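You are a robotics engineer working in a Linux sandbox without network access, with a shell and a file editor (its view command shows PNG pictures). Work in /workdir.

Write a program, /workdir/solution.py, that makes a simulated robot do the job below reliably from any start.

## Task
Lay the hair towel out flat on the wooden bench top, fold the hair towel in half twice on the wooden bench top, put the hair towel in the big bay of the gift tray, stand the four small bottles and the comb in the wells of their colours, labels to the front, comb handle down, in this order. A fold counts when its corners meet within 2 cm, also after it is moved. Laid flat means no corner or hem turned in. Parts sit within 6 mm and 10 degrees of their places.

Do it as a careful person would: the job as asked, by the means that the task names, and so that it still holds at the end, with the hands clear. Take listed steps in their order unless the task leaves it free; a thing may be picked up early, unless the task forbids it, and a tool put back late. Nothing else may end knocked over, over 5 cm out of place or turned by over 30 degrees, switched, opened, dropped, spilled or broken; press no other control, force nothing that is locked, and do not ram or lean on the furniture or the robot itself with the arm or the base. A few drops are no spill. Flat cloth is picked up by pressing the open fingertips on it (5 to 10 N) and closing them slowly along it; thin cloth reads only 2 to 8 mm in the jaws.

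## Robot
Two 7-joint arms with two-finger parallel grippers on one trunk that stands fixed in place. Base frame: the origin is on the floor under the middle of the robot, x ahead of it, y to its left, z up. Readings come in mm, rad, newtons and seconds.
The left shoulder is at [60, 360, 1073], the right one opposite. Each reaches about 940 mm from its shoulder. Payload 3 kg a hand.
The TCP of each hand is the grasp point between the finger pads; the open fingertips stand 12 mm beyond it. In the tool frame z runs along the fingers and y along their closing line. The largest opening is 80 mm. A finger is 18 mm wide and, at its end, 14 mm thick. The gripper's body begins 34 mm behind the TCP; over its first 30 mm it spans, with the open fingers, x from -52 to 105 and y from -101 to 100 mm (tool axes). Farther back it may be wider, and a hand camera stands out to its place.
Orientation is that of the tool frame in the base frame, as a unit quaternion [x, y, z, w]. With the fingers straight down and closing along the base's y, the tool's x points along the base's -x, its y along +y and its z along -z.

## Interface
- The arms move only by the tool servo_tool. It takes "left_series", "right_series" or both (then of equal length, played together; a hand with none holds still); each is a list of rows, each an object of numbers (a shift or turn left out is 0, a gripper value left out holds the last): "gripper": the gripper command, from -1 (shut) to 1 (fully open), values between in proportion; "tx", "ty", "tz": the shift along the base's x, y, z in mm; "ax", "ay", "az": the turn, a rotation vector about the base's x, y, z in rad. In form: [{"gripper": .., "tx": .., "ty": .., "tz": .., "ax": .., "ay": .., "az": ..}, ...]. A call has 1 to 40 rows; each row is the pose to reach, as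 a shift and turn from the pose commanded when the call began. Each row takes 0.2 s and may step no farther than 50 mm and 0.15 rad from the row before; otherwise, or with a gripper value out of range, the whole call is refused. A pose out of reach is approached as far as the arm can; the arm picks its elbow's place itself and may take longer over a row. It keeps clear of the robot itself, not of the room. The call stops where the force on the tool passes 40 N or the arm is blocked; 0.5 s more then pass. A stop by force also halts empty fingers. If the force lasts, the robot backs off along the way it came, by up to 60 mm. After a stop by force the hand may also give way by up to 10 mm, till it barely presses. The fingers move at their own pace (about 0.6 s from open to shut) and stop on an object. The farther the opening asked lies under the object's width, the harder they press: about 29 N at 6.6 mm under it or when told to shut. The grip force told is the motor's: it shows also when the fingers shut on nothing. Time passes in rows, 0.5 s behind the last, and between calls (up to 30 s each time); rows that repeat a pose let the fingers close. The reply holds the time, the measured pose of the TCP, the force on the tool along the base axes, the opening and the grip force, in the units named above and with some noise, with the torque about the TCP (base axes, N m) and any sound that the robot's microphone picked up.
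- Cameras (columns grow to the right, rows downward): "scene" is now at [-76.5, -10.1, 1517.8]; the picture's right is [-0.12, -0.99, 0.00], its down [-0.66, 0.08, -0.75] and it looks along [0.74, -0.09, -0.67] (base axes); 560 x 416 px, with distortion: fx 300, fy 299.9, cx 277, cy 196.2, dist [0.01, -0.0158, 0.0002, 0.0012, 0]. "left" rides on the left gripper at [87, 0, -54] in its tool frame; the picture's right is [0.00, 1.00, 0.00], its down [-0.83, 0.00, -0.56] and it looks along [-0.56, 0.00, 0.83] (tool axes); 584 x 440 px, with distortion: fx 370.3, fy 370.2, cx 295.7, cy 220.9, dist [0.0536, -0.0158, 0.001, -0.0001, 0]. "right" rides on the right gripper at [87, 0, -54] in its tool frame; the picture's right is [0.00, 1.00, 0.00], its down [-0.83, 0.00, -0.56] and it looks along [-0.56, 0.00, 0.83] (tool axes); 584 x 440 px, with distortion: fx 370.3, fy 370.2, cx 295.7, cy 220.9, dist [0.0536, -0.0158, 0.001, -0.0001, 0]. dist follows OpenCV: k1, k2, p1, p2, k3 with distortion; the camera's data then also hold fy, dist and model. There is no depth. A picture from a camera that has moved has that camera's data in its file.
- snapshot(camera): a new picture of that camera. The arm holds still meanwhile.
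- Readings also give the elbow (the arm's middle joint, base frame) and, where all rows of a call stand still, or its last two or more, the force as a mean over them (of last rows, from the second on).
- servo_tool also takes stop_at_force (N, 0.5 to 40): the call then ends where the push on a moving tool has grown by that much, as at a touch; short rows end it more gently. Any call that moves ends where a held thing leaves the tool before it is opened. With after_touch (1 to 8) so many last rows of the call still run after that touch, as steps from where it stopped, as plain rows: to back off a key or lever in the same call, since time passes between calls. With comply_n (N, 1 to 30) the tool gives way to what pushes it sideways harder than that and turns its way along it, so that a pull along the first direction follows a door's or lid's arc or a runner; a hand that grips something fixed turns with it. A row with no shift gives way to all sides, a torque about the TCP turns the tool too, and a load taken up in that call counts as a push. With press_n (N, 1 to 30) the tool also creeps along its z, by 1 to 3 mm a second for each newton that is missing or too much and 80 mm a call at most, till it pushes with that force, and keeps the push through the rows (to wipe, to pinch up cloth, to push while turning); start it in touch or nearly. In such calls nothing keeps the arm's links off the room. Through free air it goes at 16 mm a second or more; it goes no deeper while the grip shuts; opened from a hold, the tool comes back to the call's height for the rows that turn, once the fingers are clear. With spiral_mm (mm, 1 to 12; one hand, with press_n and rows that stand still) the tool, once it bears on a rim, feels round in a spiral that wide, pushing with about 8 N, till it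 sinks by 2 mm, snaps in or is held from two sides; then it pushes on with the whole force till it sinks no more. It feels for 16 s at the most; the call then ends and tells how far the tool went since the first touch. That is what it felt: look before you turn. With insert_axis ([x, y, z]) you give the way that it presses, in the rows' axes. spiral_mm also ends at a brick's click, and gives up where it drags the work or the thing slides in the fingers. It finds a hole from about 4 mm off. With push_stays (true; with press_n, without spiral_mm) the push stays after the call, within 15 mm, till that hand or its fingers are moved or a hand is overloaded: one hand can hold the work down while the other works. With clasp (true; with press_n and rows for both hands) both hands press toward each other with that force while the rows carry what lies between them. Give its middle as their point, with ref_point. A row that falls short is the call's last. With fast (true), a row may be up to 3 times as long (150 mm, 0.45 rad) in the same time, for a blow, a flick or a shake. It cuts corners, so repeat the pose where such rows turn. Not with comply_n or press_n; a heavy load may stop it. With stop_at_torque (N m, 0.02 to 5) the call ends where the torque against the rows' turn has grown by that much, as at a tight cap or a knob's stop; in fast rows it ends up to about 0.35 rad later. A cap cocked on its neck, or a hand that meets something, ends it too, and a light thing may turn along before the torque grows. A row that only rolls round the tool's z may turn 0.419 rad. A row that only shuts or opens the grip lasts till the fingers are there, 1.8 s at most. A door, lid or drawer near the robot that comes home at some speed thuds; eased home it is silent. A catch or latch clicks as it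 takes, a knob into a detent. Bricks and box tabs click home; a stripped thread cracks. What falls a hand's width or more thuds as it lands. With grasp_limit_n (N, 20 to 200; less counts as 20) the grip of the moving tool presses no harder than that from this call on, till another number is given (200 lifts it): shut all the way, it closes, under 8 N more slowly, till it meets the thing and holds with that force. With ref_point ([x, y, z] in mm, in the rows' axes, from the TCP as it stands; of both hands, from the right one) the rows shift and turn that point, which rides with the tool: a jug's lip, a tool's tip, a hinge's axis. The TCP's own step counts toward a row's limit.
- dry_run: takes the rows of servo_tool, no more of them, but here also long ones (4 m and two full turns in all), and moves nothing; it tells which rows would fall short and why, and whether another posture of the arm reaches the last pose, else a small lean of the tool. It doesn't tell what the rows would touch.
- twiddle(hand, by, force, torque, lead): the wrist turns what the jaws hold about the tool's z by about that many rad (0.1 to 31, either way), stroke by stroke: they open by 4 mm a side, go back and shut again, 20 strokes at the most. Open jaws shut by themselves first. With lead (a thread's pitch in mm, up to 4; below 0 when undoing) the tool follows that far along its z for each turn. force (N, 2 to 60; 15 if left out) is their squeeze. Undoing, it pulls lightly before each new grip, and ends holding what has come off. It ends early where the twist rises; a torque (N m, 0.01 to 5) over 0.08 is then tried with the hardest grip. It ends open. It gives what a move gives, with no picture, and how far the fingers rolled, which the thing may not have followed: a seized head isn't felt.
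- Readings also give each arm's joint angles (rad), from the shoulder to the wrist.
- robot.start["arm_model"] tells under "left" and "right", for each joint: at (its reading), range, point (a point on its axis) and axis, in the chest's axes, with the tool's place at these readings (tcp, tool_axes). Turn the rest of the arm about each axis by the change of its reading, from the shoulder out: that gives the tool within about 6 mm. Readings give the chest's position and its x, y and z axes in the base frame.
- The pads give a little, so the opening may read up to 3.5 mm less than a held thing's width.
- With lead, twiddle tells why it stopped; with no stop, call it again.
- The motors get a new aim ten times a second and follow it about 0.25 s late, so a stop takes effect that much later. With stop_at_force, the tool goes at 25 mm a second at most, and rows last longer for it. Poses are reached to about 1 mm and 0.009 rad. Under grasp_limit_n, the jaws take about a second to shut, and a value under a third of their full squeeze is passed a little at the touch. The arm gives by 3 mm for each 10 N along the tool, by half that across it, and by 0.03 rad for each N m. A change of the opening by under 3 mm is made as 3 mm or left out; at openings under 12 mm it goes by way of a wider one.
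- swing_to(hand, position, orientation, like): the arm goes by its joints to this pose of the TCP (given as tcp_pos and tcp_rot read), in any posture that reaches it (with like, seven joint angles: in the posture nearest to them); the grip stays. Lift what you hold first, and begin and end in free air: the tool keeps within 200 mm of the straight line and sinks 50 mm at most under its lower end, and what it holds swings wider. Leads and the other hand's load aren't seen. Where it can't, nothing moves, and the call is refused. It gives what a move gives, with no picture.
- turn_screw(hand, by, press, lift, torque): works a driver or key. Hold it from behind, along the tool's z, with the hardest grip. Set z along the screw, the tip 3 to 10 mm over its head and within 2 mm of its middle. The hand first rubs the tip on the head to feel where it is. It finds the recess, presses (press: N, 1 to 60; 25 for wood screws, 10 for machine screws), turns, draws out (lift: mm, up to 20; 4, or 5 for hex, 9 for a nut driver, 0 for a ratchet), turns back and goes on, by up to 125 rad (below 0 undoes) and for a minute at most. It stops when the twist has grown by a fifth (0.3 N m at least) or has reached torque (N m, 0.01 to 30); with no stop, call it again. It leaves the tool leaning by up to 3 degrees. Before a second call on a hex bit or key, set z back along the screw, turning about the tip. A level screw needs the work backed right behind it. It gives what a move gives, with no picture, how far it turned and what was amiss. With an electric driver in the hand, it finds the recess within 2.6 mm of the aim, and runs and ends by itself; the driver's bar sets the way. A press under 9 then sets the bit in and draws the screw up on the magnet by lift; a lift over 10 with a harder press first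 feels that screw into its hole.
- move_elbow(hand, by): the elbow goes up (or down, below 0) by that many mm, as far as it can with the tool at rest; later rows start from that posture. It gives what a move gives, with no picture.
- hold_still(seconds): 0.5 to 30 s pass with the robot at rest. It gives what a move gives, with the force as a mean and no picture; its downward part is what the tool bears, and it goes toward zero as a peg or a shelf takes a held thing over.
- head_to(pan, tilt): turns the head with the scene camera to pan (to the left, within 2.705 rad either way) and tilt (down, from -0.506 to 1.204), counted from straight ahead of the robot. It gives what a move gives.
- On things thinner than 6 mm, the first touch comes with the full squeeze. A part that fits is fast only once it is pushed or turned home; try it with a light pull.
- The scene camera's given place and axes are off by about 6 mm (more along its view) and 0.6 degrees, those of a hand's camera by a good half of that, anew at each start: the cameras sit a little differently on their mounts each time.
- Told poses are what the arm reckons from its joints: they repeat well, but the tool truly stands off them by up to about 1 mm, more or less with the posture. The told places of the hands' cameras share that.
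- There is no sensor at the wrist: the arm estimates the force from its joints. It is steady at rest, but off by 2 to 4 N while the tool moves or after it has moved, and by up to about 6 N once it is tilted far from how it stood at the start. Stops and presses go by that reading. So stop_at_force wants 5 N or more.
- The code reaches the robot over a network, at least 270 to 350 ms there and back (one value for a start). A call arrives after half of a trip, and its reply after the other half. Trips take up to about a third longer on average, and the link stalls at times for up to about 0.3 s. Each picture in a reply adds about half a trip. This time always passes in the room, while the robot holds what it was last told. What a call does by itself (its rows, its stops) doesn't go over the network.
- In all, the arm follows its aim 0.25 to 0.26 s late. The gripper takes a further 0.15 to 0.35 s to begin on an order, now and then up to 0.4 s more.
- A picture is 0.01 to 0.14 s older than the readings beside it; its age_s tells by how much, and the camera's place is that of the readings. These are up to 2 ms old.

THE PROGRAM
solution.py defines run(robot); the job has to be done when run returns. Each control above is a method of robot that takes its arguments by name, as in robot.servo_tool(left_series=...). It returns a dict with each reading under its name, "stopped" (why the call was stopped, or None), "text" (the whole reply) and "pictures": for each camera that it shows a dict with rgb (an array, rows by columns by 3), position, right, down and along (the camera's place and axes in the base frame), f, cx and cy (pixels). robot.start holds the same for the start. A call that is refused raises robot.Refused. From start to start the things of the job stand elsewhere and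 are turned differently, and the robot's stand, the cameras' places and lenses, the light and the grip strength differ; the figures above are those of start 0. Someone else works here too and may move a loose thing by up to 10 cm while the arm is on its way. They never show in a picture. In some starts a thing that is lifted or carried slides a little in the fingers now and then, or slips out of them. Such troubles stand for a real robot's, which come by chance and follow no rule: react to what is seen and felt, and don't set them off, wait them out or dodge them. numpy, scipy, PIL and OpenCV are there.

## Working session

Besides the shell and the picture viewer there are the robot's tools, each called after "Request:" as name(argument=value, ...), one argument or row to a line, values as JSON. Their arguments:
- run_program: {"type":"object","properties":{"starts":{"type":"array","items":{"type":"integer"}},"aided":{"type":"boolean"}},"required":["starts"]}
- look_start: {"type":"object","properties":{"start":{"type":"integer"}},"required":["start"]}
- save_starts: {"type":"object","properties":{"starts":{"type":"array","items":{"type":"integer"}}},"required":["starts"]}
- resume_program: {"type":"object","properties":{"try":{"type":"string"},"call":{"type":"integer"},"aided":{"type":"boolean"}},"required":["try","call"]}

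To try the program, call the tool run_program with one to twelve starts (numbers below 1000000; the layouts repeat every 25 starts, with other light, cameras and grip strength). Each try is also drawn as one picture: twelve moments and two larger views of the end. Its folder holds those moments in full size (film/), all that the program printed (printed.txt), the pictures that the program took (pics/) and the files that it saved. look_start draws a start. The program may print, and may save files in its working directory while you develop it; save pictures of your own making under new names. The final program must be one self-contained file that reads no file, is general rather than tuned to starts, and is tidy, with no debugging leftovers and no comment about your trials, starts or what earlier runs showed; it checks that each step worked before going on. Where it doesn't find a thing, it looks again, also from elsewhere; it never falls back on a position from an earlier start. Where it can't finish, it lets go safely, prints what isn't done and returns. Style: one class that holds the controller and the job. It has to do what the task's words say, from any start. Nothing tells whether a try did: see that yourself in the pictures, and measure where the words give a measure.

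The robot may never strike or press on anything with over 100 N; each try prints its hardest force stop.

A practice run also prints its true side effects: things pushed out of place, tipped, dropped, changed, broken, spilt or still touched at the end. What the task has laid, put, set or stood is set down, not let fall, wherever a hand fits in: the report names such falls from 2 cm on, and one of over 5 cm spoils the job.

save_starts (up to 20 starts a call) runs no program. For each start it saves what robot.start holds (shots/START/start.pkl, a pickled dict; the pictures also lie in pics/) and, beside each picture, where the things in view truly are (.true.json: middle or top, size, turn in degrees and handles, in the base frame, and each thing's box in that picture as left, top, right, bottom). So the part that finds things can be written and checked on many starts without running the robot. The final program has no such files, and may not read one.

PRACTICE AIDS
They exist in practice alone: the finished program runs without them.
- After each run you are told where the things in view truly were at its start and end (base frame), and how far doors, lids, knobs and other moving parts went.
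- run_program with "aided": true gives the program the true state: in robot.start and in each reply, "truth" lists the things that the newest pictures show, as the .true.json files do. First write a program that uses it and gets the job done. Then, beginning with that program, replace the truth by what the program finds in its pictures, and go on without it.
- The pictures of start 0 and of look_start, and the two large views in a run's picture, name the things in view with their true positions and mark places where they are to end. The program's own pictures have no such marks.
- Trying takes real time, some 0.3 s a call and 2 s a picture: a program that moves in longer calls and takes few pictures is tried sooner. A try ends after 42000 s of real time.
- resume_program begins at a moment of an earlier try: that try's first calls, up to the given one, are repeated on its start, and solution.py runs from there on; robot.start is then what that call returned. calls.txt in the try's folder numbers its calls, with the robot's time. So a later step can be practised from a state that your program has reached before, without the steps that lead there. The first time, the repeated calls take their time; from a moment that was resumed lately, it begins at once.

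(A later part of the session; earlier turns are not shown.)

```bash
cd /workdir && cat src/b_see.py src/b_z_plan.py
```

```text
# ---------------------------------------------------------------- finding rigid things

def standing(at, yaw):
    return Pose(np.asarray(at, float), turn((0, 0, 1), yaw))


def placed(pose, points):
    return pose.at + points @ pose.axes.T


def nudged(pose, change):
    """A pose shifted along, and turned about, its own axes."""
    return Pose(placed(pose, change[:3]), pose.axes @ Rotation.from_rotvec(np.radians(change[3:6])).as_matrix())


def oval(depth, width, squareness):
    angles = np.linspace(0, 2 * np.pi, 72, endpoint=False)
    circle = np.stack([np.cos(angles), np.sin(angles)], 1)
    return np.sign(circle) * np.abs(circle) ** (2 / squareness) * (depth / 2, width / 2)


def dashes(ring, step):
    """Short strokes, as pairs of points, spread evenly round a closed line."""
    ring = np.vstack([ring, ring[:1]])
    run = np.r_[0, np.cumsum(np.linalg.norm(np.diff(ring, axis=0), axis=1))]
    at = np.arange(step / 2, run[-1] - 0.2, step)[:, None] + (0, 0.2)
    return np.stack([np.interp(at, run, ring[:, k]) for k in (0, 1)], -1)


def tray_edges():
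    """Strokes along the inner and the outer edge of the tray's rim and of each well's."""
    corners = np.array([(1, 1), (-1, 1), (-1, -1), (1, -1)])
    edges = [at_height(dashes(corners * (TRAY[:2] / 2 - wall), 6.), TRAY[2]) for wall in (0, 4)]
    for well in (item.well for item in ITEMS):
        edges += [at_height(dashes(oval(well.depth + wall, well.width + wall, well.squareness), 4.) + (WELL_X, well.y),
                            WELL_RIM) for wall in (0, 4.6)]
    return np.vstack(edges)


def item_edges(item, eye):
    """Strokes along those edges of an item that show from an eye, all in the item's frame."""
    edges = []
    for band in item.bands:
        ring = dashes(oval(band.depth, band.width, item.squareness) + (0, band.offset), 1.)
        facing = cross(ring[:, 1] - ring[:, 0], ring[:, 0] - eye[:2]) > 0
        heights = np.arange(band.low + 2, band.high - 1, 3.)[:, None, None] + vec(0, 0.2)[:, None]
        edges += [at_height(ring[i, 0], 0.) + heights * (0, 0, 1) for i in np.flatnonzero(facing != np.roll(facing, 1))]
        edges.append(at_height(ring[facing][1::3], band.low))
        if band.high > item.bands[-1].high - 3:
            edges.append(at_height(ring[facing | (eye[2] > band.high)][1::3], band.high))
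    edges = np.vstack(edges)
    return edges[(edges[:, 0, 2] > item.shown[0]) & (edges[:, 0, 2] < item.shown[1])]


def sunk(item):
    """An item as it shows in a well or a holder."""
    return item._replace(shown=(26, 999))


def in_view(picture, pixels):
    """Which pixels lie inside a hand camera's picture and clear of its open fingers."""
    height, width = picture['rgb'].shape[:2]
    inside = ((pixels > 3) & (pixels < (width - 4, height - 4))).all(-1)
    return inside & ~((pixels[..., 1] > 0.75 * height) & (np.abs(pixels[..., 0] - picture['cx']) > 0.17 * width))


def edge_fit(views, pixels_of, doubt, reach):
    """Finds the small change that brings strokes onto the edges in pictures.

    Views are pairs of a picture and its strokes, pixels_of(change, picture, strokes) tells where these
    appear, doubt is the likely size of each part of the change, and edges are sought within reach pixels.
    Returns the change and the share of the strokes that came to lie on an edge.
    """
    offsets = np.arange(-reach, reach + 0.1, 0.5)
    change, slopes, strengths = np.zeros(len(doubt)), [], []
    for picture, strokes in views:
        pixels = pixels_of(change, picture, strokes)
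        normals = (pixels[:, 1] - pixels[:, 0])[:, ::-1] * (1, -1)
        normals /= np.linalg.norm(normals, axis=1)[:, None] + 1e-9
        shown = in_view(picture, pixels[:, 0])
        slopes.append(np.stack([((pixels_of(step, picture, strokes) - pixels)[:, 0] * normals).sum(1) * 20
                                for step in np.diag(doubt) / 20], 1)[shown])
        at = (pixels[:, :1] + offsets[:, None] * normals[:, None]).astype(np.float32)
        across = cv2.remap(cv2.GaussianBlur(picture['rgb'].astype(np.float32), (0, 0), 0.6), at, None,
                           cv2.INTER_CUBIC, borderMode=cv2.BORDER_REPLICATE)[shown]
        strengths.append((np.gradient(across, 0.5, axis=1) ** 2).sum(2) / (across.mean((1, 2))[:, None] + 20) ** 2)
    slopes, strengths = np.vstack(slopes), np.vstack(strengths)
    if not len(slopes):
        return change, 0.
    for spread in np.r_[np.geomspace(reach / 2, 1, 12), np.ones(10)]:
        weights = strengths * np.exp(-((offsets - (slopes @ change)[:, None]) / spread) ** 2 / 2) + 1e-9
        trust = weights.sum(1) / (weights.sum(1) + 0.02 * spread)
        nearest = weights @ offsets / weights.sum(1)
        change = np.linalg.solve(slopes.T @ (slopes * trust[:, None]) + np.eye(len(doubt)), slopes.T @ (trust * nearest))
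    return change * doubt, float(np.mean(trust * (np.abs(nearest - slopes @ change) < 0.7)))


def fit_item(item, pose, pictures, doubt, reaches=(7., 3.)):
    """An item's pose made exact, and how well the pictures bear it out."""
    for reach in reaches:
        views = [(picture, item_edges(item, (picture['position'] - pose.at) @ pose.axes)) for picture in pictures]
        change, support = edge_fit(views, lambda c, picture, strokes: project(picture, placed(nudged(pose, c), strokes)),
                                   np.asarray(doubt, float), reach)
        pose = nudged(pose, change)
    return pose, support


def fit_tray(tray, pictures, mount_doubt=np.zeros(6), reaches=(10., 5., 3.)):
    """The tray's pose made exact, what was wrong with the camera's mount, and how well that is borne out."""
    error = np.zeros(6)
    for reach in reaches:
        change, support = edge_fit(
            [(picture, tray_edges()) for picture in pictures],
            lambda c, picture, strokes: project(remounted(picture, error + c[6:]), placed(nudged(tray, c), strokes)),
            np.r_[8, 8, 0, 0, 0, 2, mount_doubt], reach)
        tray, error = nudged(tray, change), error + change[6:]
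    return tray, error, support


def likeness(picture, colour, points):
    """How much a picture has a colour of the palette where points appear, from 0 to 1."""
    if colour not in picture:
        red, blue, bright = colours(picture)
        wood = (np.abs(red - WOOD[0]) < 0.05) & (np.abs(blue - WOOD[1]) < 0.06)
        bright = bright - np.median(bright[wood] if wood.mean() > 0.05 else bright)
        for name, ranges in PALETTE.items():
            excess = [np.maximum(low - value, value - high) / slack
                      for value, (low, high), slack in zip((red, blue, bright), ranges, (0.08, 0.08, 0.25))]
            picture[name] = np.clip(1 - np.max(excess, 0), 0, 1)
    return sample(picture, picture[colour], points)


def agreement(item, pose, pictures):
    """The share of an item's surface in view that has the colour it should have in this pose."""
    right = shown = 0.
    for band in item.bands:
        ring = dashes(oval(band.depth, band.width, item.squareness) + (0, band.offset), 4.)
        heights = np.arange(band.low + 3, band.high - 2, 4.)[:, None, None]
        points = at_height(ring[:, 0], 0.) + heights * (0, 0, 1)
        normals = at_height((ring[:, 1] - ring[:, 0])[:, ::-1] * (5, -5), 0.) @ pose.axes.T
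        on_label = (points[..., 0] > 0) & (np.abs(points[..., 1]) < 13) & (np.abs(points[..., 2] - 53) < 26)
        bare = (points[..., 2] > item.shown[0]) & (points[..., 2] < item.shown[1])
        points = placed(pose, points)
        for picture in pictures:
            sight = picture['position'] - points
            facing = (sight * normals).sum(-1) / np.linalg.norm(sight, axis=-1)
            weights = np.maximum(facing - 0.15, 0) * bare * in_view(picture, project(picture, points))
            like = np.where(on_label, likeness(picture, item.label or band.colour, points), likeness(picture, band.colour, points))
            right, shown = right + (weights * like).sum(), shown + weights.sum()
    return right / (shown + 3)


def print_angle(item, pose, pictures):
    """How far round a round bottle's axis the middle of its print lies from the pose's x, and how surely."""
    angles = np.arange(0., 360., 3.)
    normals = at_height(direction(angles).T, 0.)
    label = item.bands[1]
    points = placed(pose, normals * label.width / 2 + np.arange(label.low + 2, label.high - 1.5, 0.5)[:, None, None] * (0, 0, 1))
    votes = np.zeros(len(angles))
    for picture in pictures:
        sight = picture['position'] - points[0]
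        facing = (sight * (normals @ pose.axes.T)).sum(-1) / np.linalg.norm(sight, axis=-1)
        bright = sample(picture, colours(picture, 0.5)[2], points)
        paper = np.percentile(bright, 80, axis=0)
        ink = maximum_filter1d(paper - np.percentile(bright[6:-6], 8, axis=0), 3, mode='wrap')
        weights = (np.clip(3 * facing - 0.6, 0, 1) * in_view(picture, project(picture, points)).all(0)
                   * (np.mean(likeness(picture, 'white', points), 0) > 0.25))
        if weights.any():
            votes += weights * np.clip(2 * ink / max(0.55 * np.percentile(ink[weights > 0], 85), 0.15) - 2, -1, 1)
    middles = np.arange(-90., 90.)
    printed = np.clip((PRINT_SPAN / 2 - np.abs(wrap(angles - middles[:, None], 0., 180.))) / 5, -1, 1)
    fits = printed @ votes
    best = int(np.argmax(fits))
    return middles[best] - 3, fits[best] - fits[np.abs(wrap(middles - middles[best], 0., 180.)) > 15].max()


def glimpses(item, pictures, feet, along, count):
    """Of many places of an item's foot, each with a direction of its axis, a few where its colours show."""
    scores = np.zeros(len(feet))
    for picture in pictures:
        outward = picture['position'] - feet
        outward -= along * (outward * along).sum(1)[:, None]
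        outward /= np.linalg.norm(outward, axis=1)[:, None]
        score = 1.
        for band in item.bands:
            heights = np.linspace(band.low + 4, band.high - 4, int((band.high - band.low) / 18) + 2)
            points = feet + band.depth / 2 * outward + heights[:, None, None] * along
            like = likeness(picture, band.colour, points)
            if item.label and band.low == 0:
                like[2:-1] = np.maximum(like[2:-1], likeness(picture, item.label, points[2:-1]))
            score = score * (0.1 + like.mean(0) ** 2)
        scores += score ** (1 / len(item.bands))
    found = []
    for _ in range(count):
        best = int(np.argmax(scores))
        found.append((feet[best], along[best]))
        scores[(np.linalg.norm(feet - feet[best], axis=1) < 14) & (along @ along[best] > 0.8)] = 0
    return found


def best_fit(item, poses, pictures, doubt):
    """Fits an item from several first guesses; returns the most convincing pose and its merit."""
    fits = [fit_item(item, pose, pictures, doubt) for pose in poses]
    fits = [(pose, agreement(item, pose, pictures) * support) for pose, support in fits]
    return max(fits, key=lambda fit: fit[1])


def search_item(item, pictures, low, high, levels=(10, 28)):
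    """The pose in which an item, standing or else lying, best explains pictures of a part of the bench."""
    def guesses(heights, directions, spins):
        grid = np.mgrid[low[0]:high[0]:5, low[1]:high[1]:5].reshape(2, -1).T
        feet = np.vstack([at_height(grid, BENCH + height) for height in heights for _ in directions])
        along = np.repeat(directions * len(heights), len(grid), 0)
        for foot, axis in glimpses(item, pictures, feet, along, 3):
            upright = Rotation.from_rotvec(np.cross((0, 0, 1), axis) * np.pi / 2).as_matrix()
            for spin in range(0, 360, spins) if item.squareness > 2 else [0]:
                yield Pose(foot, upright @ turn((0, 0, 1), heading(axis) + spin))

    if item is COMB:
        found = best_fit(sunk(item), guesses((BOARD,), [(0., 0., 1.)], 45), pictures, (4, 4, 0, 0, 0, 15))
    else:
        found = best_fit(item, guesses((BOARD / 2,), [(0., 0., 1.)], 45), pictures, (4, 4, 4, 0, 0, 15 * (item.squareness > 2)))
    if found[1] < SURE:
        level = [vec(*direction(angle), 0) for angle in range(0, 360, 12)]
        lying = best_fit(item, guesses(levels, level, 90), pictures, (5, 5, 5, 4, 4, 4 * (item.squareness > 2)))
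        found = max(found, lying, key=lambda fit: fit[1])
    return found


def search_tray(picture):
    """The tray's rough pose: the rectangle on the bench that is card along its walls, with none round it."""
    corners = np.array([(1, 1), (-1, 1), (-1, -1), (1, -1)])
    inner, outer = (dashes(corners * (TRAY[:2] / 2 + margin), 16.)[:, 0] for margin in (-6, 10))
    middles = at_height(np.mgrid[620:860:4, -560:120:4].reshape(2, -1).T, BENCH)[:, None]
    found = []
    for yaw in range(-24, 25, 3):
        axes = turn((0, 0, 1), yaw)
        walls = likeness(picture, 'card', middles + at_height(inner, TRAY[2] - 6) @ axes.T).mean(1)
        around = np.min([likeness(picture, 'card', middles + at_height(outer, z) @ axes.T) for z in (0., TRAY[2])], 0).mean(1)
        found.append((standing(middles[np.argmax(walls - around), 0], yaw), np.max(walls - around)))
    return max(found, key=lambda fit: fit[1])


# ---------------------------------------------------------------- planning the right hand's grips

def hull(item, pose):
    """Points all over an item."""
    return placed(pose, np.vstack([
        at_height(dashes(oval(band.depth, band.width, item.squareness) + (0, band.offset), 8.)[:, 0], height)
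        for band in item.bands for height in np.linspace(band.low, band.high, int((band.high - band.low) / 14) + 2)]))


def seats(item, tray):
    """The poses in which an item stands rightly in its well."""
    yaws = (90., -90.) if item is COMB else (180.,) if item.label else (180., 0.)
    return [nudged(tray, vec(WELL_X, item.well.y, BAY[2], 0, 0, yaw)) for yaw in yaws]


def clearance(at, axes, points, gap=None):
    """For each tool pose, the distance of the nearest point from the palm or, given their gap, the fingers too."""
    local = (points - at[:, None]) @ axes
    local[..., 1] = np.abs(local[..., 1])
    parts = [(local, box) for box in PALM]
    if gap is not None:
        parts += [(local - np.reshape(gap, (-1, 1, 1)) * (0, 0.5, 0), box) for box in FINGER]
    return np.sqrt(np.min([(np.maximum(np.maximum(low - p, p - high), 0) ** 2).sum(-1).min(1) for p, (low, high) in parts], 0))


def lowest(at, axes, boxes, spread=0.):
    """For each tool pose, the height of the lowest corner of boxes that are set `spread` farther out."""
    up = axes[:, 2, None]
    ends = np.minimum(boxes[:, 0] * up, boxes[:, 1] * up)
    return at[:, 2] + (ends[..., 0] + ends[..., 2] - np.abs(up[..., 1]) * (boxes[:, 1, 1] + np.reshape(spread, (-1, 1)))).min(1)


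def grips(item, pose):
    """The ways to hold an item that rests in a pose, in its own frame, with what speaks against each."""
    lying = bool(pose.axes[2, 2] < 0.7)
    found = []
    for hold in item.holds:
        bands = [band for band in item.bands if band.low < hold < band.high]
        thickest = max(bands, key=lambda band: band.depth)
        sides = [band.offset + side * band.width / 2 for band in bands for side in (-1, 1)]
        for side in range(0, 360, 15 if item.squareness == 2 else 90):
            edgewise = item.squareness > 2 and side % 180 != 0
            for pitch in np.r_[-52.5:53:7.5, (-90., 90.) * lying]:
                found.append((vec(0, (max(sides) + min(sides)) / 2 if edgewise else thickest.offset, hold),
                              turn((0, 0, 1), side - 90) @ turn((0, 1, 0), pitch) @ FINGERS_DOWN,
                              np.ptp(sides) if edgewise else thickest.depth,
                              3 * (hold != item.holds[0]) + edgewise * (30 if item is COMB else 5) + abs(pitch) / 6))
    at, axes, width, cost = map(np.array, zip(*found))
    if lying:
        buried = hull(item, pose)[:, 2].min() + 2 - lowest(placed(pose, at), pose.axes @ axes, FINGER, width / 2 + 7)
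        at = at + np.maximum(buried, 0)[:, None] * pose.axes[2]
        cost = np.where(np.abs(axes[:, :, 1] @ pose.axes[2]) < 0.15, cost + np.maximum(buried, 0), np.inf)
    usable = (clearance(at, axes, hull(item, standing((0, 0, 0), 0))) > 3) & np.isfinite(cost)
    return Grips(at[usable], axes[usable], width[usable], cost[usable])


def strain(ways, pose, floor):
    """How awkward each grip on an item in a pose is for the arm; infinite where it is not to be done."""
    at, axes = placed(pose, ways.at), pose.axes @ ways.axes
    yaw, tilt = yaw_and_tilt('right', axes)
    lean = np.linalg.norm(tilt, axis=1)
    outward = (pose.at - SHOULDER['right'])[:2]
    twist = np.abs(yaw - heading(outward) - 45) + lean / 3
    reach = np.maximum(stretch('right', at, axes), stretch('right', at + (0, 0, 35), axes))
    cramped = np.maximum(tilt @ unit(outward) - 25, 0) * (norm(outward) < 620)
    cost = np.maximum(twist - 120, 0) / 4 + np.maximum(reach - 0.96, 0) * 400 + cramped / 2 + lean / 12
    fine = (lean < 53) & (twist < 152) & (yaw > -115) & (reach < 0.992) & (lowest(at, axes, PALM) > floor)
    return np.where(fine, cost, np.inf)


def crowding(ways, pose, points):
    """How much points are in the way of each grip on an item in a pose."""
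    points = points[np.linalg.norm(points - pose.at, axis=1) < 300]
    if not len(points):
        return np.zeros(len(ways.at))
    room = clearance(placed(pose, ways.at), pose.axes @ ways.axes, points, ways.width + 14)
    return np.where(room > 2, np.maximum(12 - room, 0) ** 2 / 4, np.inf)


def stopovers(item, pose, tray, points):
    """Poses on the free bench left of the tray in which an item may be put down to be gripped anew."""
    spot = max((placed(tray, vec(x, 200, 0)) for x in (-40, -110, 30)),
               key=lambda at: min(90., np.linalg.norm(points - at, axis=1).min()))
    upright = [] if item is COMB else [standing(spot, yaw) for yaw in range(60, 241, 30)]
    if pose.axes[2, 2] > 0.7:
        return upright
    height = pose.at[2] - hull(item, pose)[:, 2].min()
    return upright + [Pose(spot + (0, 80, height), turn((0, 0, 1), -90 - heading(pose.axes[:, 2])) @ pose.axes)]


def plan_transfers(loose, settled, tray):
    """The moves to choose from for the item that had best go next, best first.

    loose and settled give the poses of the items that are yet to go to their wells and that are there.
    Where no grip serves both places, the item makes a stop on the way.
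    """
    if not loose:
        return []
    now = {item: hull(item, pose) for item, pose in {**loose, **settled}.items()}
    then = {item: hull(item, seats(item, tray)[0]) for item in loose}
    fixed = np.vstack([placed(tray, tray_edges()[::2, 0])] + [now[item] for item in settled])

    def pricing(item, ways, poses, floor, others):
        """A function that tells the cost of each grip in each pose, given which other items are near."""
        alone = np.array([strain(ways, pose, floor) + crowding(ways, pose, fixed) for pose in poses])
        beside = {other: np.array([crowding(ways, pose, points) for pose in poses])
                  for other, points in others.items() if other is not item}
        return lambda near: alone + sum(cost for other, cost in beside.items() if other in near)

    def choices(item):
        ways, anew = grips(item, loose[item]), grips(item, seats(item, tray)[0])
        stops = stopovers(item, loose[item], tray, np.vstack(list(now.values())))
        picking = pricing(item, ways, [loose[item]], now[item][:, 2].min() + 8, {other: now[other] for other in loose})
        placing, replacing = (pricing(item, each, seats(item, tray), BENCH + 48, then) for each in (ways, anew))
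        stopping = [(strain(ways, stop, BENCH + 10) + STOP_COST, strain(anew, stop, BENCH + 10) if stop.axes[2, 2] > 0.7 else 99.)
                    for stop in stops]

        @lru_cache(None)
        def costs(done):
            onward = anew.cost + replacing(done).min(0)
            return (ways.cost + picking(set(loose) - done)
                    + np.vstack([placing(done)] + [down + (up + onward).min() for down, up in stopping]))
        return ways, seats(item, tray) + stops, costs

    options = {item: choices(item) for item in loose}

    def total(order):
        return (sum(min(options[item][2](frozenset(order[:k])).min(initial=np.inf), 2000. - k) for k, item in enumerate(order))
                + 1000 * (COMB in order[:-1]))

    order = min(permutations(loose), key=total)
    item = next((item for item in order if np.isfinite(options[item][2](frozenset())).any()), order[0])
    ways, goals, costs = options[item]
    table = costs(frozenset())
    ranked = zip(*np.unravel_index(np.argsort(table, axis=None)[:30], table.shape))
    return [Transfer(table[k, i], item, Pose(ways.at[i], ways.axes[i]), ways.width[i], goals[k])
            for k, i in ranked if np.isfinite(table[k, i])]
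```

```bash
cd /workdir && cat src/c_ctrl.py src/g_items.py
```

```text
class Setback(Exception):
    """A step did not go as planned; the caller looks again and starts it anew."""


class GiftPacker:
    """Drives the two arms and does the job."""

    def __init__(self, robot):
        self.robot = robot
        self.state = dict(robot.start)
        self.mount = {hand: np.zeros(6) for hand in HANDS}
        self.cast = {}
        self.cloth = {}         # hand -> direction of the cloth that it holds, counted from its yaw
        self.tray = None

    # ------------------------------------------------------------ controller

    def call(self, control, **arguments):
        try:
            reply = getattr(self.robot, control)(**arguments)
        except self.robot.Refused as refusal:
            raise Setback(f'{control} was refused: {refusal}')
        self.state.update(reply)
        return reply

    def tcp(self, hand):
        return np.array(self.state[f'{hand}_tcp_pos'], float)

    def axes(self, hand):
        return Rotation.from_quat(self.state[f'{hand}_tcp_rot']).as_matrix()

    def yaw(self, hand):
        return yaw_and_tilt(hand, self.axes(hand))[0]

    def tilt(self, hand):
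        return yaw_and_tilt(hand, self.axes(hand))[1]

    def gap(self, hand):
        return self.state[f'{hand}_width']

    def move(self, ways, step=45., swing=8., rest=0, **options):
        """Takes each hand of `ways` through its aims, together, by `step` mm and `swing` degrees a row.

        An aim without yaw or gap keeps it; one without tilt leans only as far as the reach needs.
        Returns why the motion was cut short, or None.
        """
        ways = {hand: [way] if isinstance(way, Aim) else way for hand, way in ways.items()}
        last = {hand: np.r_[self.tcp(hand), self.yaw(hand), self.tilt(hand)] for hand in ways}
        rows = []
        for aims in zip(*ways.values()):
            goals, count = {}, 1
            for hand, aim in zip(ways, aims):
                yaw = last[hand][3] if aim.yaw is None else aim.yaw
                tilt = least_tilt(hand, aim.at, yaw) if aim.tilt is None else aim.tilt
                if tilt is None:
                    raise Setback(f'the {hand} hand cannot reach {np.round(aim.at)}')
                goals[hand] = np.r_[aim.at, yaw, tilt]
                change = goals[hand] - last[hand]
                turning = np.hypot(change[3], norm(change[4:])) * (1 + norm(tilt) / 200)
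                count = max(count, int(np.ceil(max(norm(change[:3]) / step, turning / swing))))
            for k in range(1, count + 1):
                rows.append({hand: (last[hand] + (goals[hand] - last[hand]) * k / count, aim.gap)
                             for hand, aim in zip(ways, aims)})
            last = goals
        return self.play(rows + rows[-1:] * rest, **options)

    def play(self, rows, **options):
        """Sends rows of absolute poses, in as many calls as they need."""
        base = {hand: (self.tcp(hand), self.axes(hand)) for hand in rows[0]}
        while rows:
            series = {hand: [] for hand in base}
            for row in rows[:40]:
                poses = {hand: (pose[:3], tool_axes(pose[3], pose[4:])) for hand, (pose, _) in row.items()}
                turns = {hand: Rotation.from_matrix(poses[hand][1] @ base[hand][1].T).as_rotvec() for hand in row}
                if max(map(norm, turns.values())) > 2.8:
                    break
                for hand, (_, gap) in row.items():
                    values = np.r_[poses[hand][0] - base[hand][0], turns[hand]]
                    entry = dict(zip(('tx', 'ty', 'tz', 'ax', 'ay', 'az'), values.tolist()))
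                    series[hand].append(entry if gap is None else {**entry, 'gripper': gap / 40. - 1})
                reached, rows = poses, rows[1:]
            base = reached
            stopped = self.call('servo_tool', **{f'{hand}_series': s for hand, s in series.items()}, **options)['stopped']
            if stopped:
                return stopped
        short = [hand for hand in base if norm(self.tcp(hand) - base[hand][0]) > 15]
        return f'the {short[0]} hand fell short of {np.round(base[short[0]][0])}' if short else None

    def go(self, ways, **options):
        """Like move, where nothing should get in the way."""
        stopped = self.move(ways, **options)
        if stopped:
            raise Setback(stopped)

    def shifted(self, hand, shift, gap=None):
        return Aim(self.tcp(hand) + shift, None, None if shift[2] > 20 else self.tilt(hand), gap)

    def picture(self, camera):
        picture = self.call('snapshot', camera=camera)['pictures'][camera]
        picture = {key: np.asarray(value) for key, value in picture.items()}
        picture['cast'] = self.cast.get(camera, (0., 0.))
        return remounted(picture, self.mount[camera]) if camera in HANDS else picture

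    @staticmethod
    def viewpoint(target, distance, yaw, dip=0.):
        """The aim from which the hand camera looks at a target; a dip of 34 looks straight down."""
        tilt = -dip * direction(yaw)
        axes = tool_axes(yaw, tilt)
        return Aim(target - axes @ (CAMERA_ALONG * distance + CAMERA_AT), yaw, tilt, 80.)

    @staticmethod
    def parking(hand):
        return Aim(vec(400., SIDE[hand] * 520., 1120.), 0., UPRIGHT, 80.)

    def park(self, *hands):
        hands = [hand for hand in hands if norm(self.tcp(hand) - self.parking(hand).at) > 10]
        if hands:
            self.go({hand: [Aim(vec(*self.tcp(hand)[:2], max(self.tcp(hand)[2], 1000.)), gap=80.), self.parking(hand)]
                     for hand in hands})

    def calibrate(self, hand):
        """Finds how the hand camera sits and tints, with its fingers and the bare wood in view."""
        for x, y, z in ((600., 130., 960.), (650., 180., 930.), (560., 100., 930.)):
            y = self.lane + (y if hand == 'right' else 560. - y)
            self.go({hand: Aim(vec(x, y, z), 0., UPRIGHT, 80.)}, rest=1)
            picture = self.picture(hand)
            error = mount_error(picture, self.tcp(hand), self.axes(hand), self.gap(hand))
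            if error is not None:
                self.mount[hand] = error
                self.cast[hand] = colour_cast(picture, self.lane + 35, self.lane + 560)
                return
        print(f'The {hand} camera could not be checked against its fingers; using it as told.')

    def look_at(self, target, distance, yaw, dip):
        """A picture of a target by the right hand, which leans as far as its reach needs."""
        aims = [self.viewpoint(target, distance, yaw, less) for less in np.arange(dip, -21., -5.)]
        self.go({'right': next((aim for aim in aims if in_reach('right', aim.at, tool_axes(yaw, aim.tilt))), aims[-1])}, rest=2)
        return self.picture('right')

    # ------------------------------------------------------------ the tray

    def glance_at_tray(self):
        """Finds the tray roughly, with the head camera."""
        self.park(*HANDS)
        for pan in (-0.25, 0.1, -0.6):
            self.call('head_to', pan=pan, tilt=0.75)
            picture = self.picture('scene')
            tray, score = search_tray({**picture, 'cast': colour_cast(picture, -700., 500.)})
            if score > 0.45:
                self.tray = tray
                return
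        raise Setback('the tray is not to be seen')

    def measure_tray(self):
        """Finds the tray exactly, and with it how the right hand's camera sits."""
        for _ in range(3):
            pictures = [self.look_at(placed(self.tray, vec(25, 0, 20)), 430., 0., 10.)]
            rough, score = search_tray(pictures[0])
            if score > 0.45:
                pictures += [self.look_at(placed(rough, vec(x, 0, 22)), *view)
                             for x, view in ((55, (330., 90., 0.)), (95, (300., -50., 0.)), (120, (230., 0., 10.)))]
                tray, error, support = fit_tray(rough, pictures, vec(1, 1.2, 2, 0.4, 0.4, 0.3), (14., 7., 3.))
                if support > TRAY_SUPPORT:
                    self.tray, self.mount['right'] = tray, self.mount['right'] + error
                    return
            self.glance_at_tray()
        raise Setback('the tray cannot be made out')

    @property
    def lane(self):
        """y where the free part of the bench begins, left of the tray."""
        return max(placed(self.tray, TRAY / 2 * (end, 1, 0))[1] for end in (-1, 1))

    # ------------------------------------------------------------ finding the bottles and the comb

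    def in_well(self, pose):
        offset = (pose.at - self.tray.at) @ self.tray.axes
        return pose.axes[2, 2] > 0.7 and abs(offset[0] - WELL_X) < 12 and abs(offset[1]) < 100 and offset[2] < 18

    def as_shown(self, item, pose):
        return sunk(item) if self.in_well(pose) or (item is COMB and pose.axes[2, 2] > 0.7) else item

    def overlook(self, y):
        """Two pictures of the part of the bench that lies y to the left of the tray, and its bounds."""
        middle = vec(650., self.tray.at[1] + y, BENCH + 30)
        pictures = [self.look_at(middle, 480., 0., 15.), self.look_at(middle, 430., 70., 0.)]
        return pictures, (FRONT - 10, middle[1] - 230), (900, middle[1] + 165)

    def find_items(self, items, known):
        """The poses of the items that can be found; known ones are kept where they are borne out."""
        pictures, low, high = self.overlook(-270.)
        poses = {}
        for item in items:
            if item in known:
                pose, merit = best_fit(self.as_shown(item, known[item]), [known[item]], pictures, (1, 1, 0, 0, 0, 0))
                if merit > FOUND and norm(pose.at - known[item].at) < 4:
                    poses[item] = known[item]
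                    continue
                print('  not kept', item.name, _f(pose.at - known[item].at), _f(merit))
            pose, merit = search_item(item, pictures, low, high)
            print('  search', item.name, _f(pose.at), _f(pose.axes[:, 2]), _f(heading(pose.axes[:, 0])), _f(merit))
            pose = pose if merit > FOUND else self.hunt(item)
            if pose is not None:
                poses[item] = pose
        return poses

    def hunt(self, item):
        """Looks all over the bench and the tray for an item that is not where it was thought to be."""
        for y in (-270., 60., 390., -560.):
            pictures, low, high = self.overlook(y)
            fits = [search_item(item, pictures, low, high, (10, 28, 46))]
            fits.append(best_fit(sunk(item), seats(item, self.tray), pictures, (2, 2, 0, 2, 2, 0)))
            for pose, merit in sorted(fits, key=lambda fit: -fit[1]):
                print('  hunt', item.name, _f(pose.at), _f(pose.axes[:, 2]), _f(merit))
                if merit > FOUND / 2 and (pose := self.inspect(item, pose)):
                    return pose
        return None

    def inspect(self, item, pose):
        """An item's pose from two close views, a round bottle's x out of its print; None if it is not there."""
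        in_well, shown = self.in_well(pose), self.as_shown(item, pose)
        target = placed(pose, vec(0, 0, 50))
        target[2] = max(target[2], BENCH + 60)
        yaws = sorted((-20., 50.) if in_well else (-10., 75.), key=lambda yaw: abs(yaw - self.yaw('right')))
        pictures = [self.look_at(target, 260., yaw, -5.) for yaw in yaws]
        upright, flat = pose.axes[2, 2] > 0.7, item.squareness > 2
        spins = range(0, 360, 30 if upright else 90) if flat else [0]
        lean = 3. if shown is not item or not upright else 0.
        doubt = vec(4, 4, 4 * (item is not COMB or not upright), lean, lean, (10 if upright else 4) * flat)
        pose, merit = best_fit(shown, [nudged(pose, vec(0, 0, 0, 0, 0, spin)) for spin in spins], pictures, doubt)
        floor = min(BENCH + vec(*([BAY[2]] if in_well else [0, BOARD])), key=lambda z: abs(z - pose.at[2]))
        print('  free', _f(pose.at), _f(merit))
        if upright and abs(floor - pose.at[2]) < 4.5:
            pose, merit = best_fit(shown, [Pose(vec(*pose.at[:2], floor), pose.axes)], pictures, doubt * (1, 1, 0, 1, 1, 1))
        sure = 0.
        if not flat:
            angle, sure = print_angle(item, pose, pictures)
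            if not in_well or (sure > 5 and abs(angle) > 20):
                pose = nudged(pose, vec(0, 0, 0, 0, 0, angle))
        print('  inspect', item.name, _f(pose.at), _f(pose.axes[:, 2] * 57.3), _f(heading(pose.axes[:, 0])), _f(merit), _f(sure), _f(0 if flat else angle), self.tr(item))
        return pose if merit > FOUND else None

    # ------------------------------------------------------------ moving them

    @staticmethod
    def holding(pose, grip, rise=0., gap=None):
        """The right hand's aim for a grip on an item in a pose."""
        return Aim(placed(pose, grip.at) + (0, 0, rise), *yaw_and_tilt('right', pose.axes @ grip.axes), gap)

    def held_pose(self, grip):
        axes = self.axes('right') @ grip.axes.T
        return Pose(self.tcp('right') - axes @ grip.at, axes)

    def grip_on(self, pose):
        return Pose((self.tcp('right') - pose.at) @ pose.axes, pose.axes.T @ self.axes('right'))

    @staticmethod
    def way_down(aim, height):
        """Aims that lead from a height down to an aim: straight down where the reach allows, else from the front."""
        axes = tool_axes(aim.yaw, aim.tilt)
        inward = vec(*unit((SHOULDER['right'] - aim.at)[:2]), 0)
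        way = [aim]
        for z in np.linspace(aim.at[2], max(height, aim.at[2]), 5)[1:]:
            above = [vec(*aim.at[:2], z) + back * inward for back in range(0, 150, 5)]
            way.insert(0, aim._replace(at=next((at for at in above if stretch('right', at, axes) < 0.985), above[-1])))
        return way

    def rise(self, height):
        """Lifts the right hand to a height, as straight up as its reach allows."""
        here = Aim(self.tcp('right'), self.yaw('right'), self.tilt('right'))
        if height > here.at[2] + 5:
            self.go({'right': self.way_down(here, height)[-2::-1]}, step=30.)

    def pick_up(self, transfer, pose):
        """Grips an item as planned; returns the grip that the hand truly has on it."""
        item, grip, gap = transfer.item, transfer.grip, transfer.width + 14
        aim = self.holding(pose, grip)
        tips = lowest(aim.at[None], tool_axes(aim.yaw, aim.tilt)[None], FINGER, gap / 2)[0]
        self.go({'right': self.way_down(self.holding(pose, grip, hull(item, pose)[:, 2].max() + 10 - tips, gap), CLEAR + 50)}, rest=1)
        seen, merit = best_fit(self.as_shown(item, pose), [pose], [self.picture('right')], (0.5, 0.5, 0, 0, 0, 0))
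        print('  hover', item.name, _f(seen.at - pose.at), _f(merit), self.tr(item))
        if merit < FOUND:
            raise Setback(f'the {item.name} is not where it was')
        stopped = self.move({'right': aim}, step=20., rest=2, stop_at_force=10.)
        if norm(self.tcp('right') - aim.at) > 7:
            raise Setback(stopped or f'the hand does not get to the {item.name}')
        reached = self.grip_on(pose)
        self.call('servo_tool', right_series=[{'gripper': -1.}] * 2, grasp_limit_n=40. if item is COMB else 25.)
        print('  shut', _f(self.gap('right')), _f(transfer.width), _f(self.state['right_grip_force']), _f(reached.at - grip.at))
        if not -4.5 < self.gap('right') - transfer.width < 3:
            self.release(transfer.width)
            raise Setback(f'the fingers missed the {item.name}')
        # The pads bring the item to the middle between them, and square to them.
        closing = grip.axes[:, 1]
        twist = Rotation.from_matrix(reached.axes @ grip.axes.T).as_rotvec() @ closing
        return Pose(reached.at + closing * (closing @ (grip.at - reached.at)), turn(closing, np.degrees(twist)) @ grip.axes)

    def release(self, width):
        self.call('servo_tool', right_series=[{'gripper': (max(width, self.gap('right')) + 13) / 40. - 1}] * 3)

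    def check_grip(self, item, grip, picture):
        """The grip as a picture of the held item shows it, for it may have slid."""
        pose = self.held_pose(grip)
        shown = item._replace(shown=(-1, 45)) if item is COMB else item
        seen, merit = best_fit(shown, [pose], [picture], (1, 1, 0, 0.3, 0.3, 0))
        print('  held', item.name, _f(seen.at - pose.at), _f((seen.axes[:, 2] - pose.axes[:, 2]) * 57.3), _f(merit), _f(pose.at), self.tr(item))
        return self.grip_on(seen)

    def set_down(self, item, grip, goal):
        """Lowers the held item into a pose, from over the rim of a well, and lets it go there."""
        for _ in range(3):
            self.go({'right': self.holding(goal, grip, 36.)}, rest=2)
            picture = self.picture('right')
            grip = self.check_grip(item, grip, picture)
            if self.in_well(goal):
                tray, _, support = fit_tray(self.tray, [picture], reaches=(8., 4.))
                seat = min(seats(item, tray), key=lambda seat: norm(seat.axes - goal.axes))
                print('  tray', _f(seat.at - goal.at), _f(support), _f(seat.at))
                goal, self.tray = seat, tray
            self.go({'right': self.holding(goal, grip, 30.)}, rest=1)
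            stopped = self.move({'right': self.holding(goal, grip)}, step=2.5, stop_at_force=6.)
            print('  down', (stopped or '')[:20], _f(self.held_pose(grip).at - goal.at), _f(self.state['right_ft_force']))
            if self.held_pose(grip).at[2] < goal.at[2] + 8:
                return self.release(0.)
        raise Setback(f'the {item.name} does not go in')

    def transfer(self, transfer, pose, others):
        """Takes an item from where it is to the goal; if that fails, it is put back."""
        item = transfer.item
        grip = self.pick_up(transfer, pose)
        height = max([BENCH + 60] + [hull(*other)[:, 2].max() for other in others]) + 15 + grip.at[2]
        try:
            self.rise(height)
            self.go({'right': self.way_down(self.holding(transfer.goal, grip, 36.), height)}, step=35.)
            self.set_down(item, grip, transfer.goal)
        except Setback:
            if self.gap('right') > transfer.width - 4.5:
                self.rise(height)
                self.go({'right': self.way_down(self.holding(pose, grip, 36.), height)}, step=35.)
                self.set_down(item, grip, pose)
            raise

    def seated(self, item, pose):
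        return any(norm(placed(pose, vec(0, 0, 50)) - placed(seat, vec(0, 0, 50))) < 5.5
                   and np.degrees(Rotation.from_matrix(seat.axes.T @ pose.axes).magnitude()) < 8
                   for seat in seats(item, self.tray))

    def next_transfer(self, loose, settled):
        """The best move, for an item that has just been looked at closely."""
        inspected = set()
        while choice := plan_transfers(loose, settled, self.tray):
            item = choice[0].item
            if item in inspected:
                return choice[0]
            inspected.add(item)
            loose[item] = self.inspect(item, loose[item]) or self.hunt(item)
            if loose[item] is None:
                del loose[item]
            elif self.seated(item, loose[item]):
                settled[item] = loose.pop(item)
        return None

    def stand_items(self):
        """Stands every item in its well."""
        loose, settled = {}, {}
        for _ in range(10):
            if len(settled) == len(ITEMS):
                return
            try:
                loose = self.find_items([item for item in ITEMS if item not in settled], loose)
                transfer = self.next_transfer(loose, settled)
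                if transfer is None:
                    continue
                item = transfer.item
                print('PLAN', item.name, _f(transfer.cost), _f(transfer.width), _f(transfer.grip.at), _f(self.holding(loose[item], transfer.grip)), _f(self.holding(transfer.goal, transfer.grip)))
                self.transfer(transfer, loose[item], [other for other in {**loose, **settled}.items() if other[0] is not item])
                self.rise(CLEAR + 50)
                loose[item] = self.inspect(item, transfer.goal) or transfer.goal
                if loose[item] is not transfer.goal and self.seated(item, loose[item]):
                    settled[item] = loose.pop(item)
            except Setback as setback:
                print(f'Standing the things in their wells: {setback}.')
                self.rise(CLEAR + 50)
```

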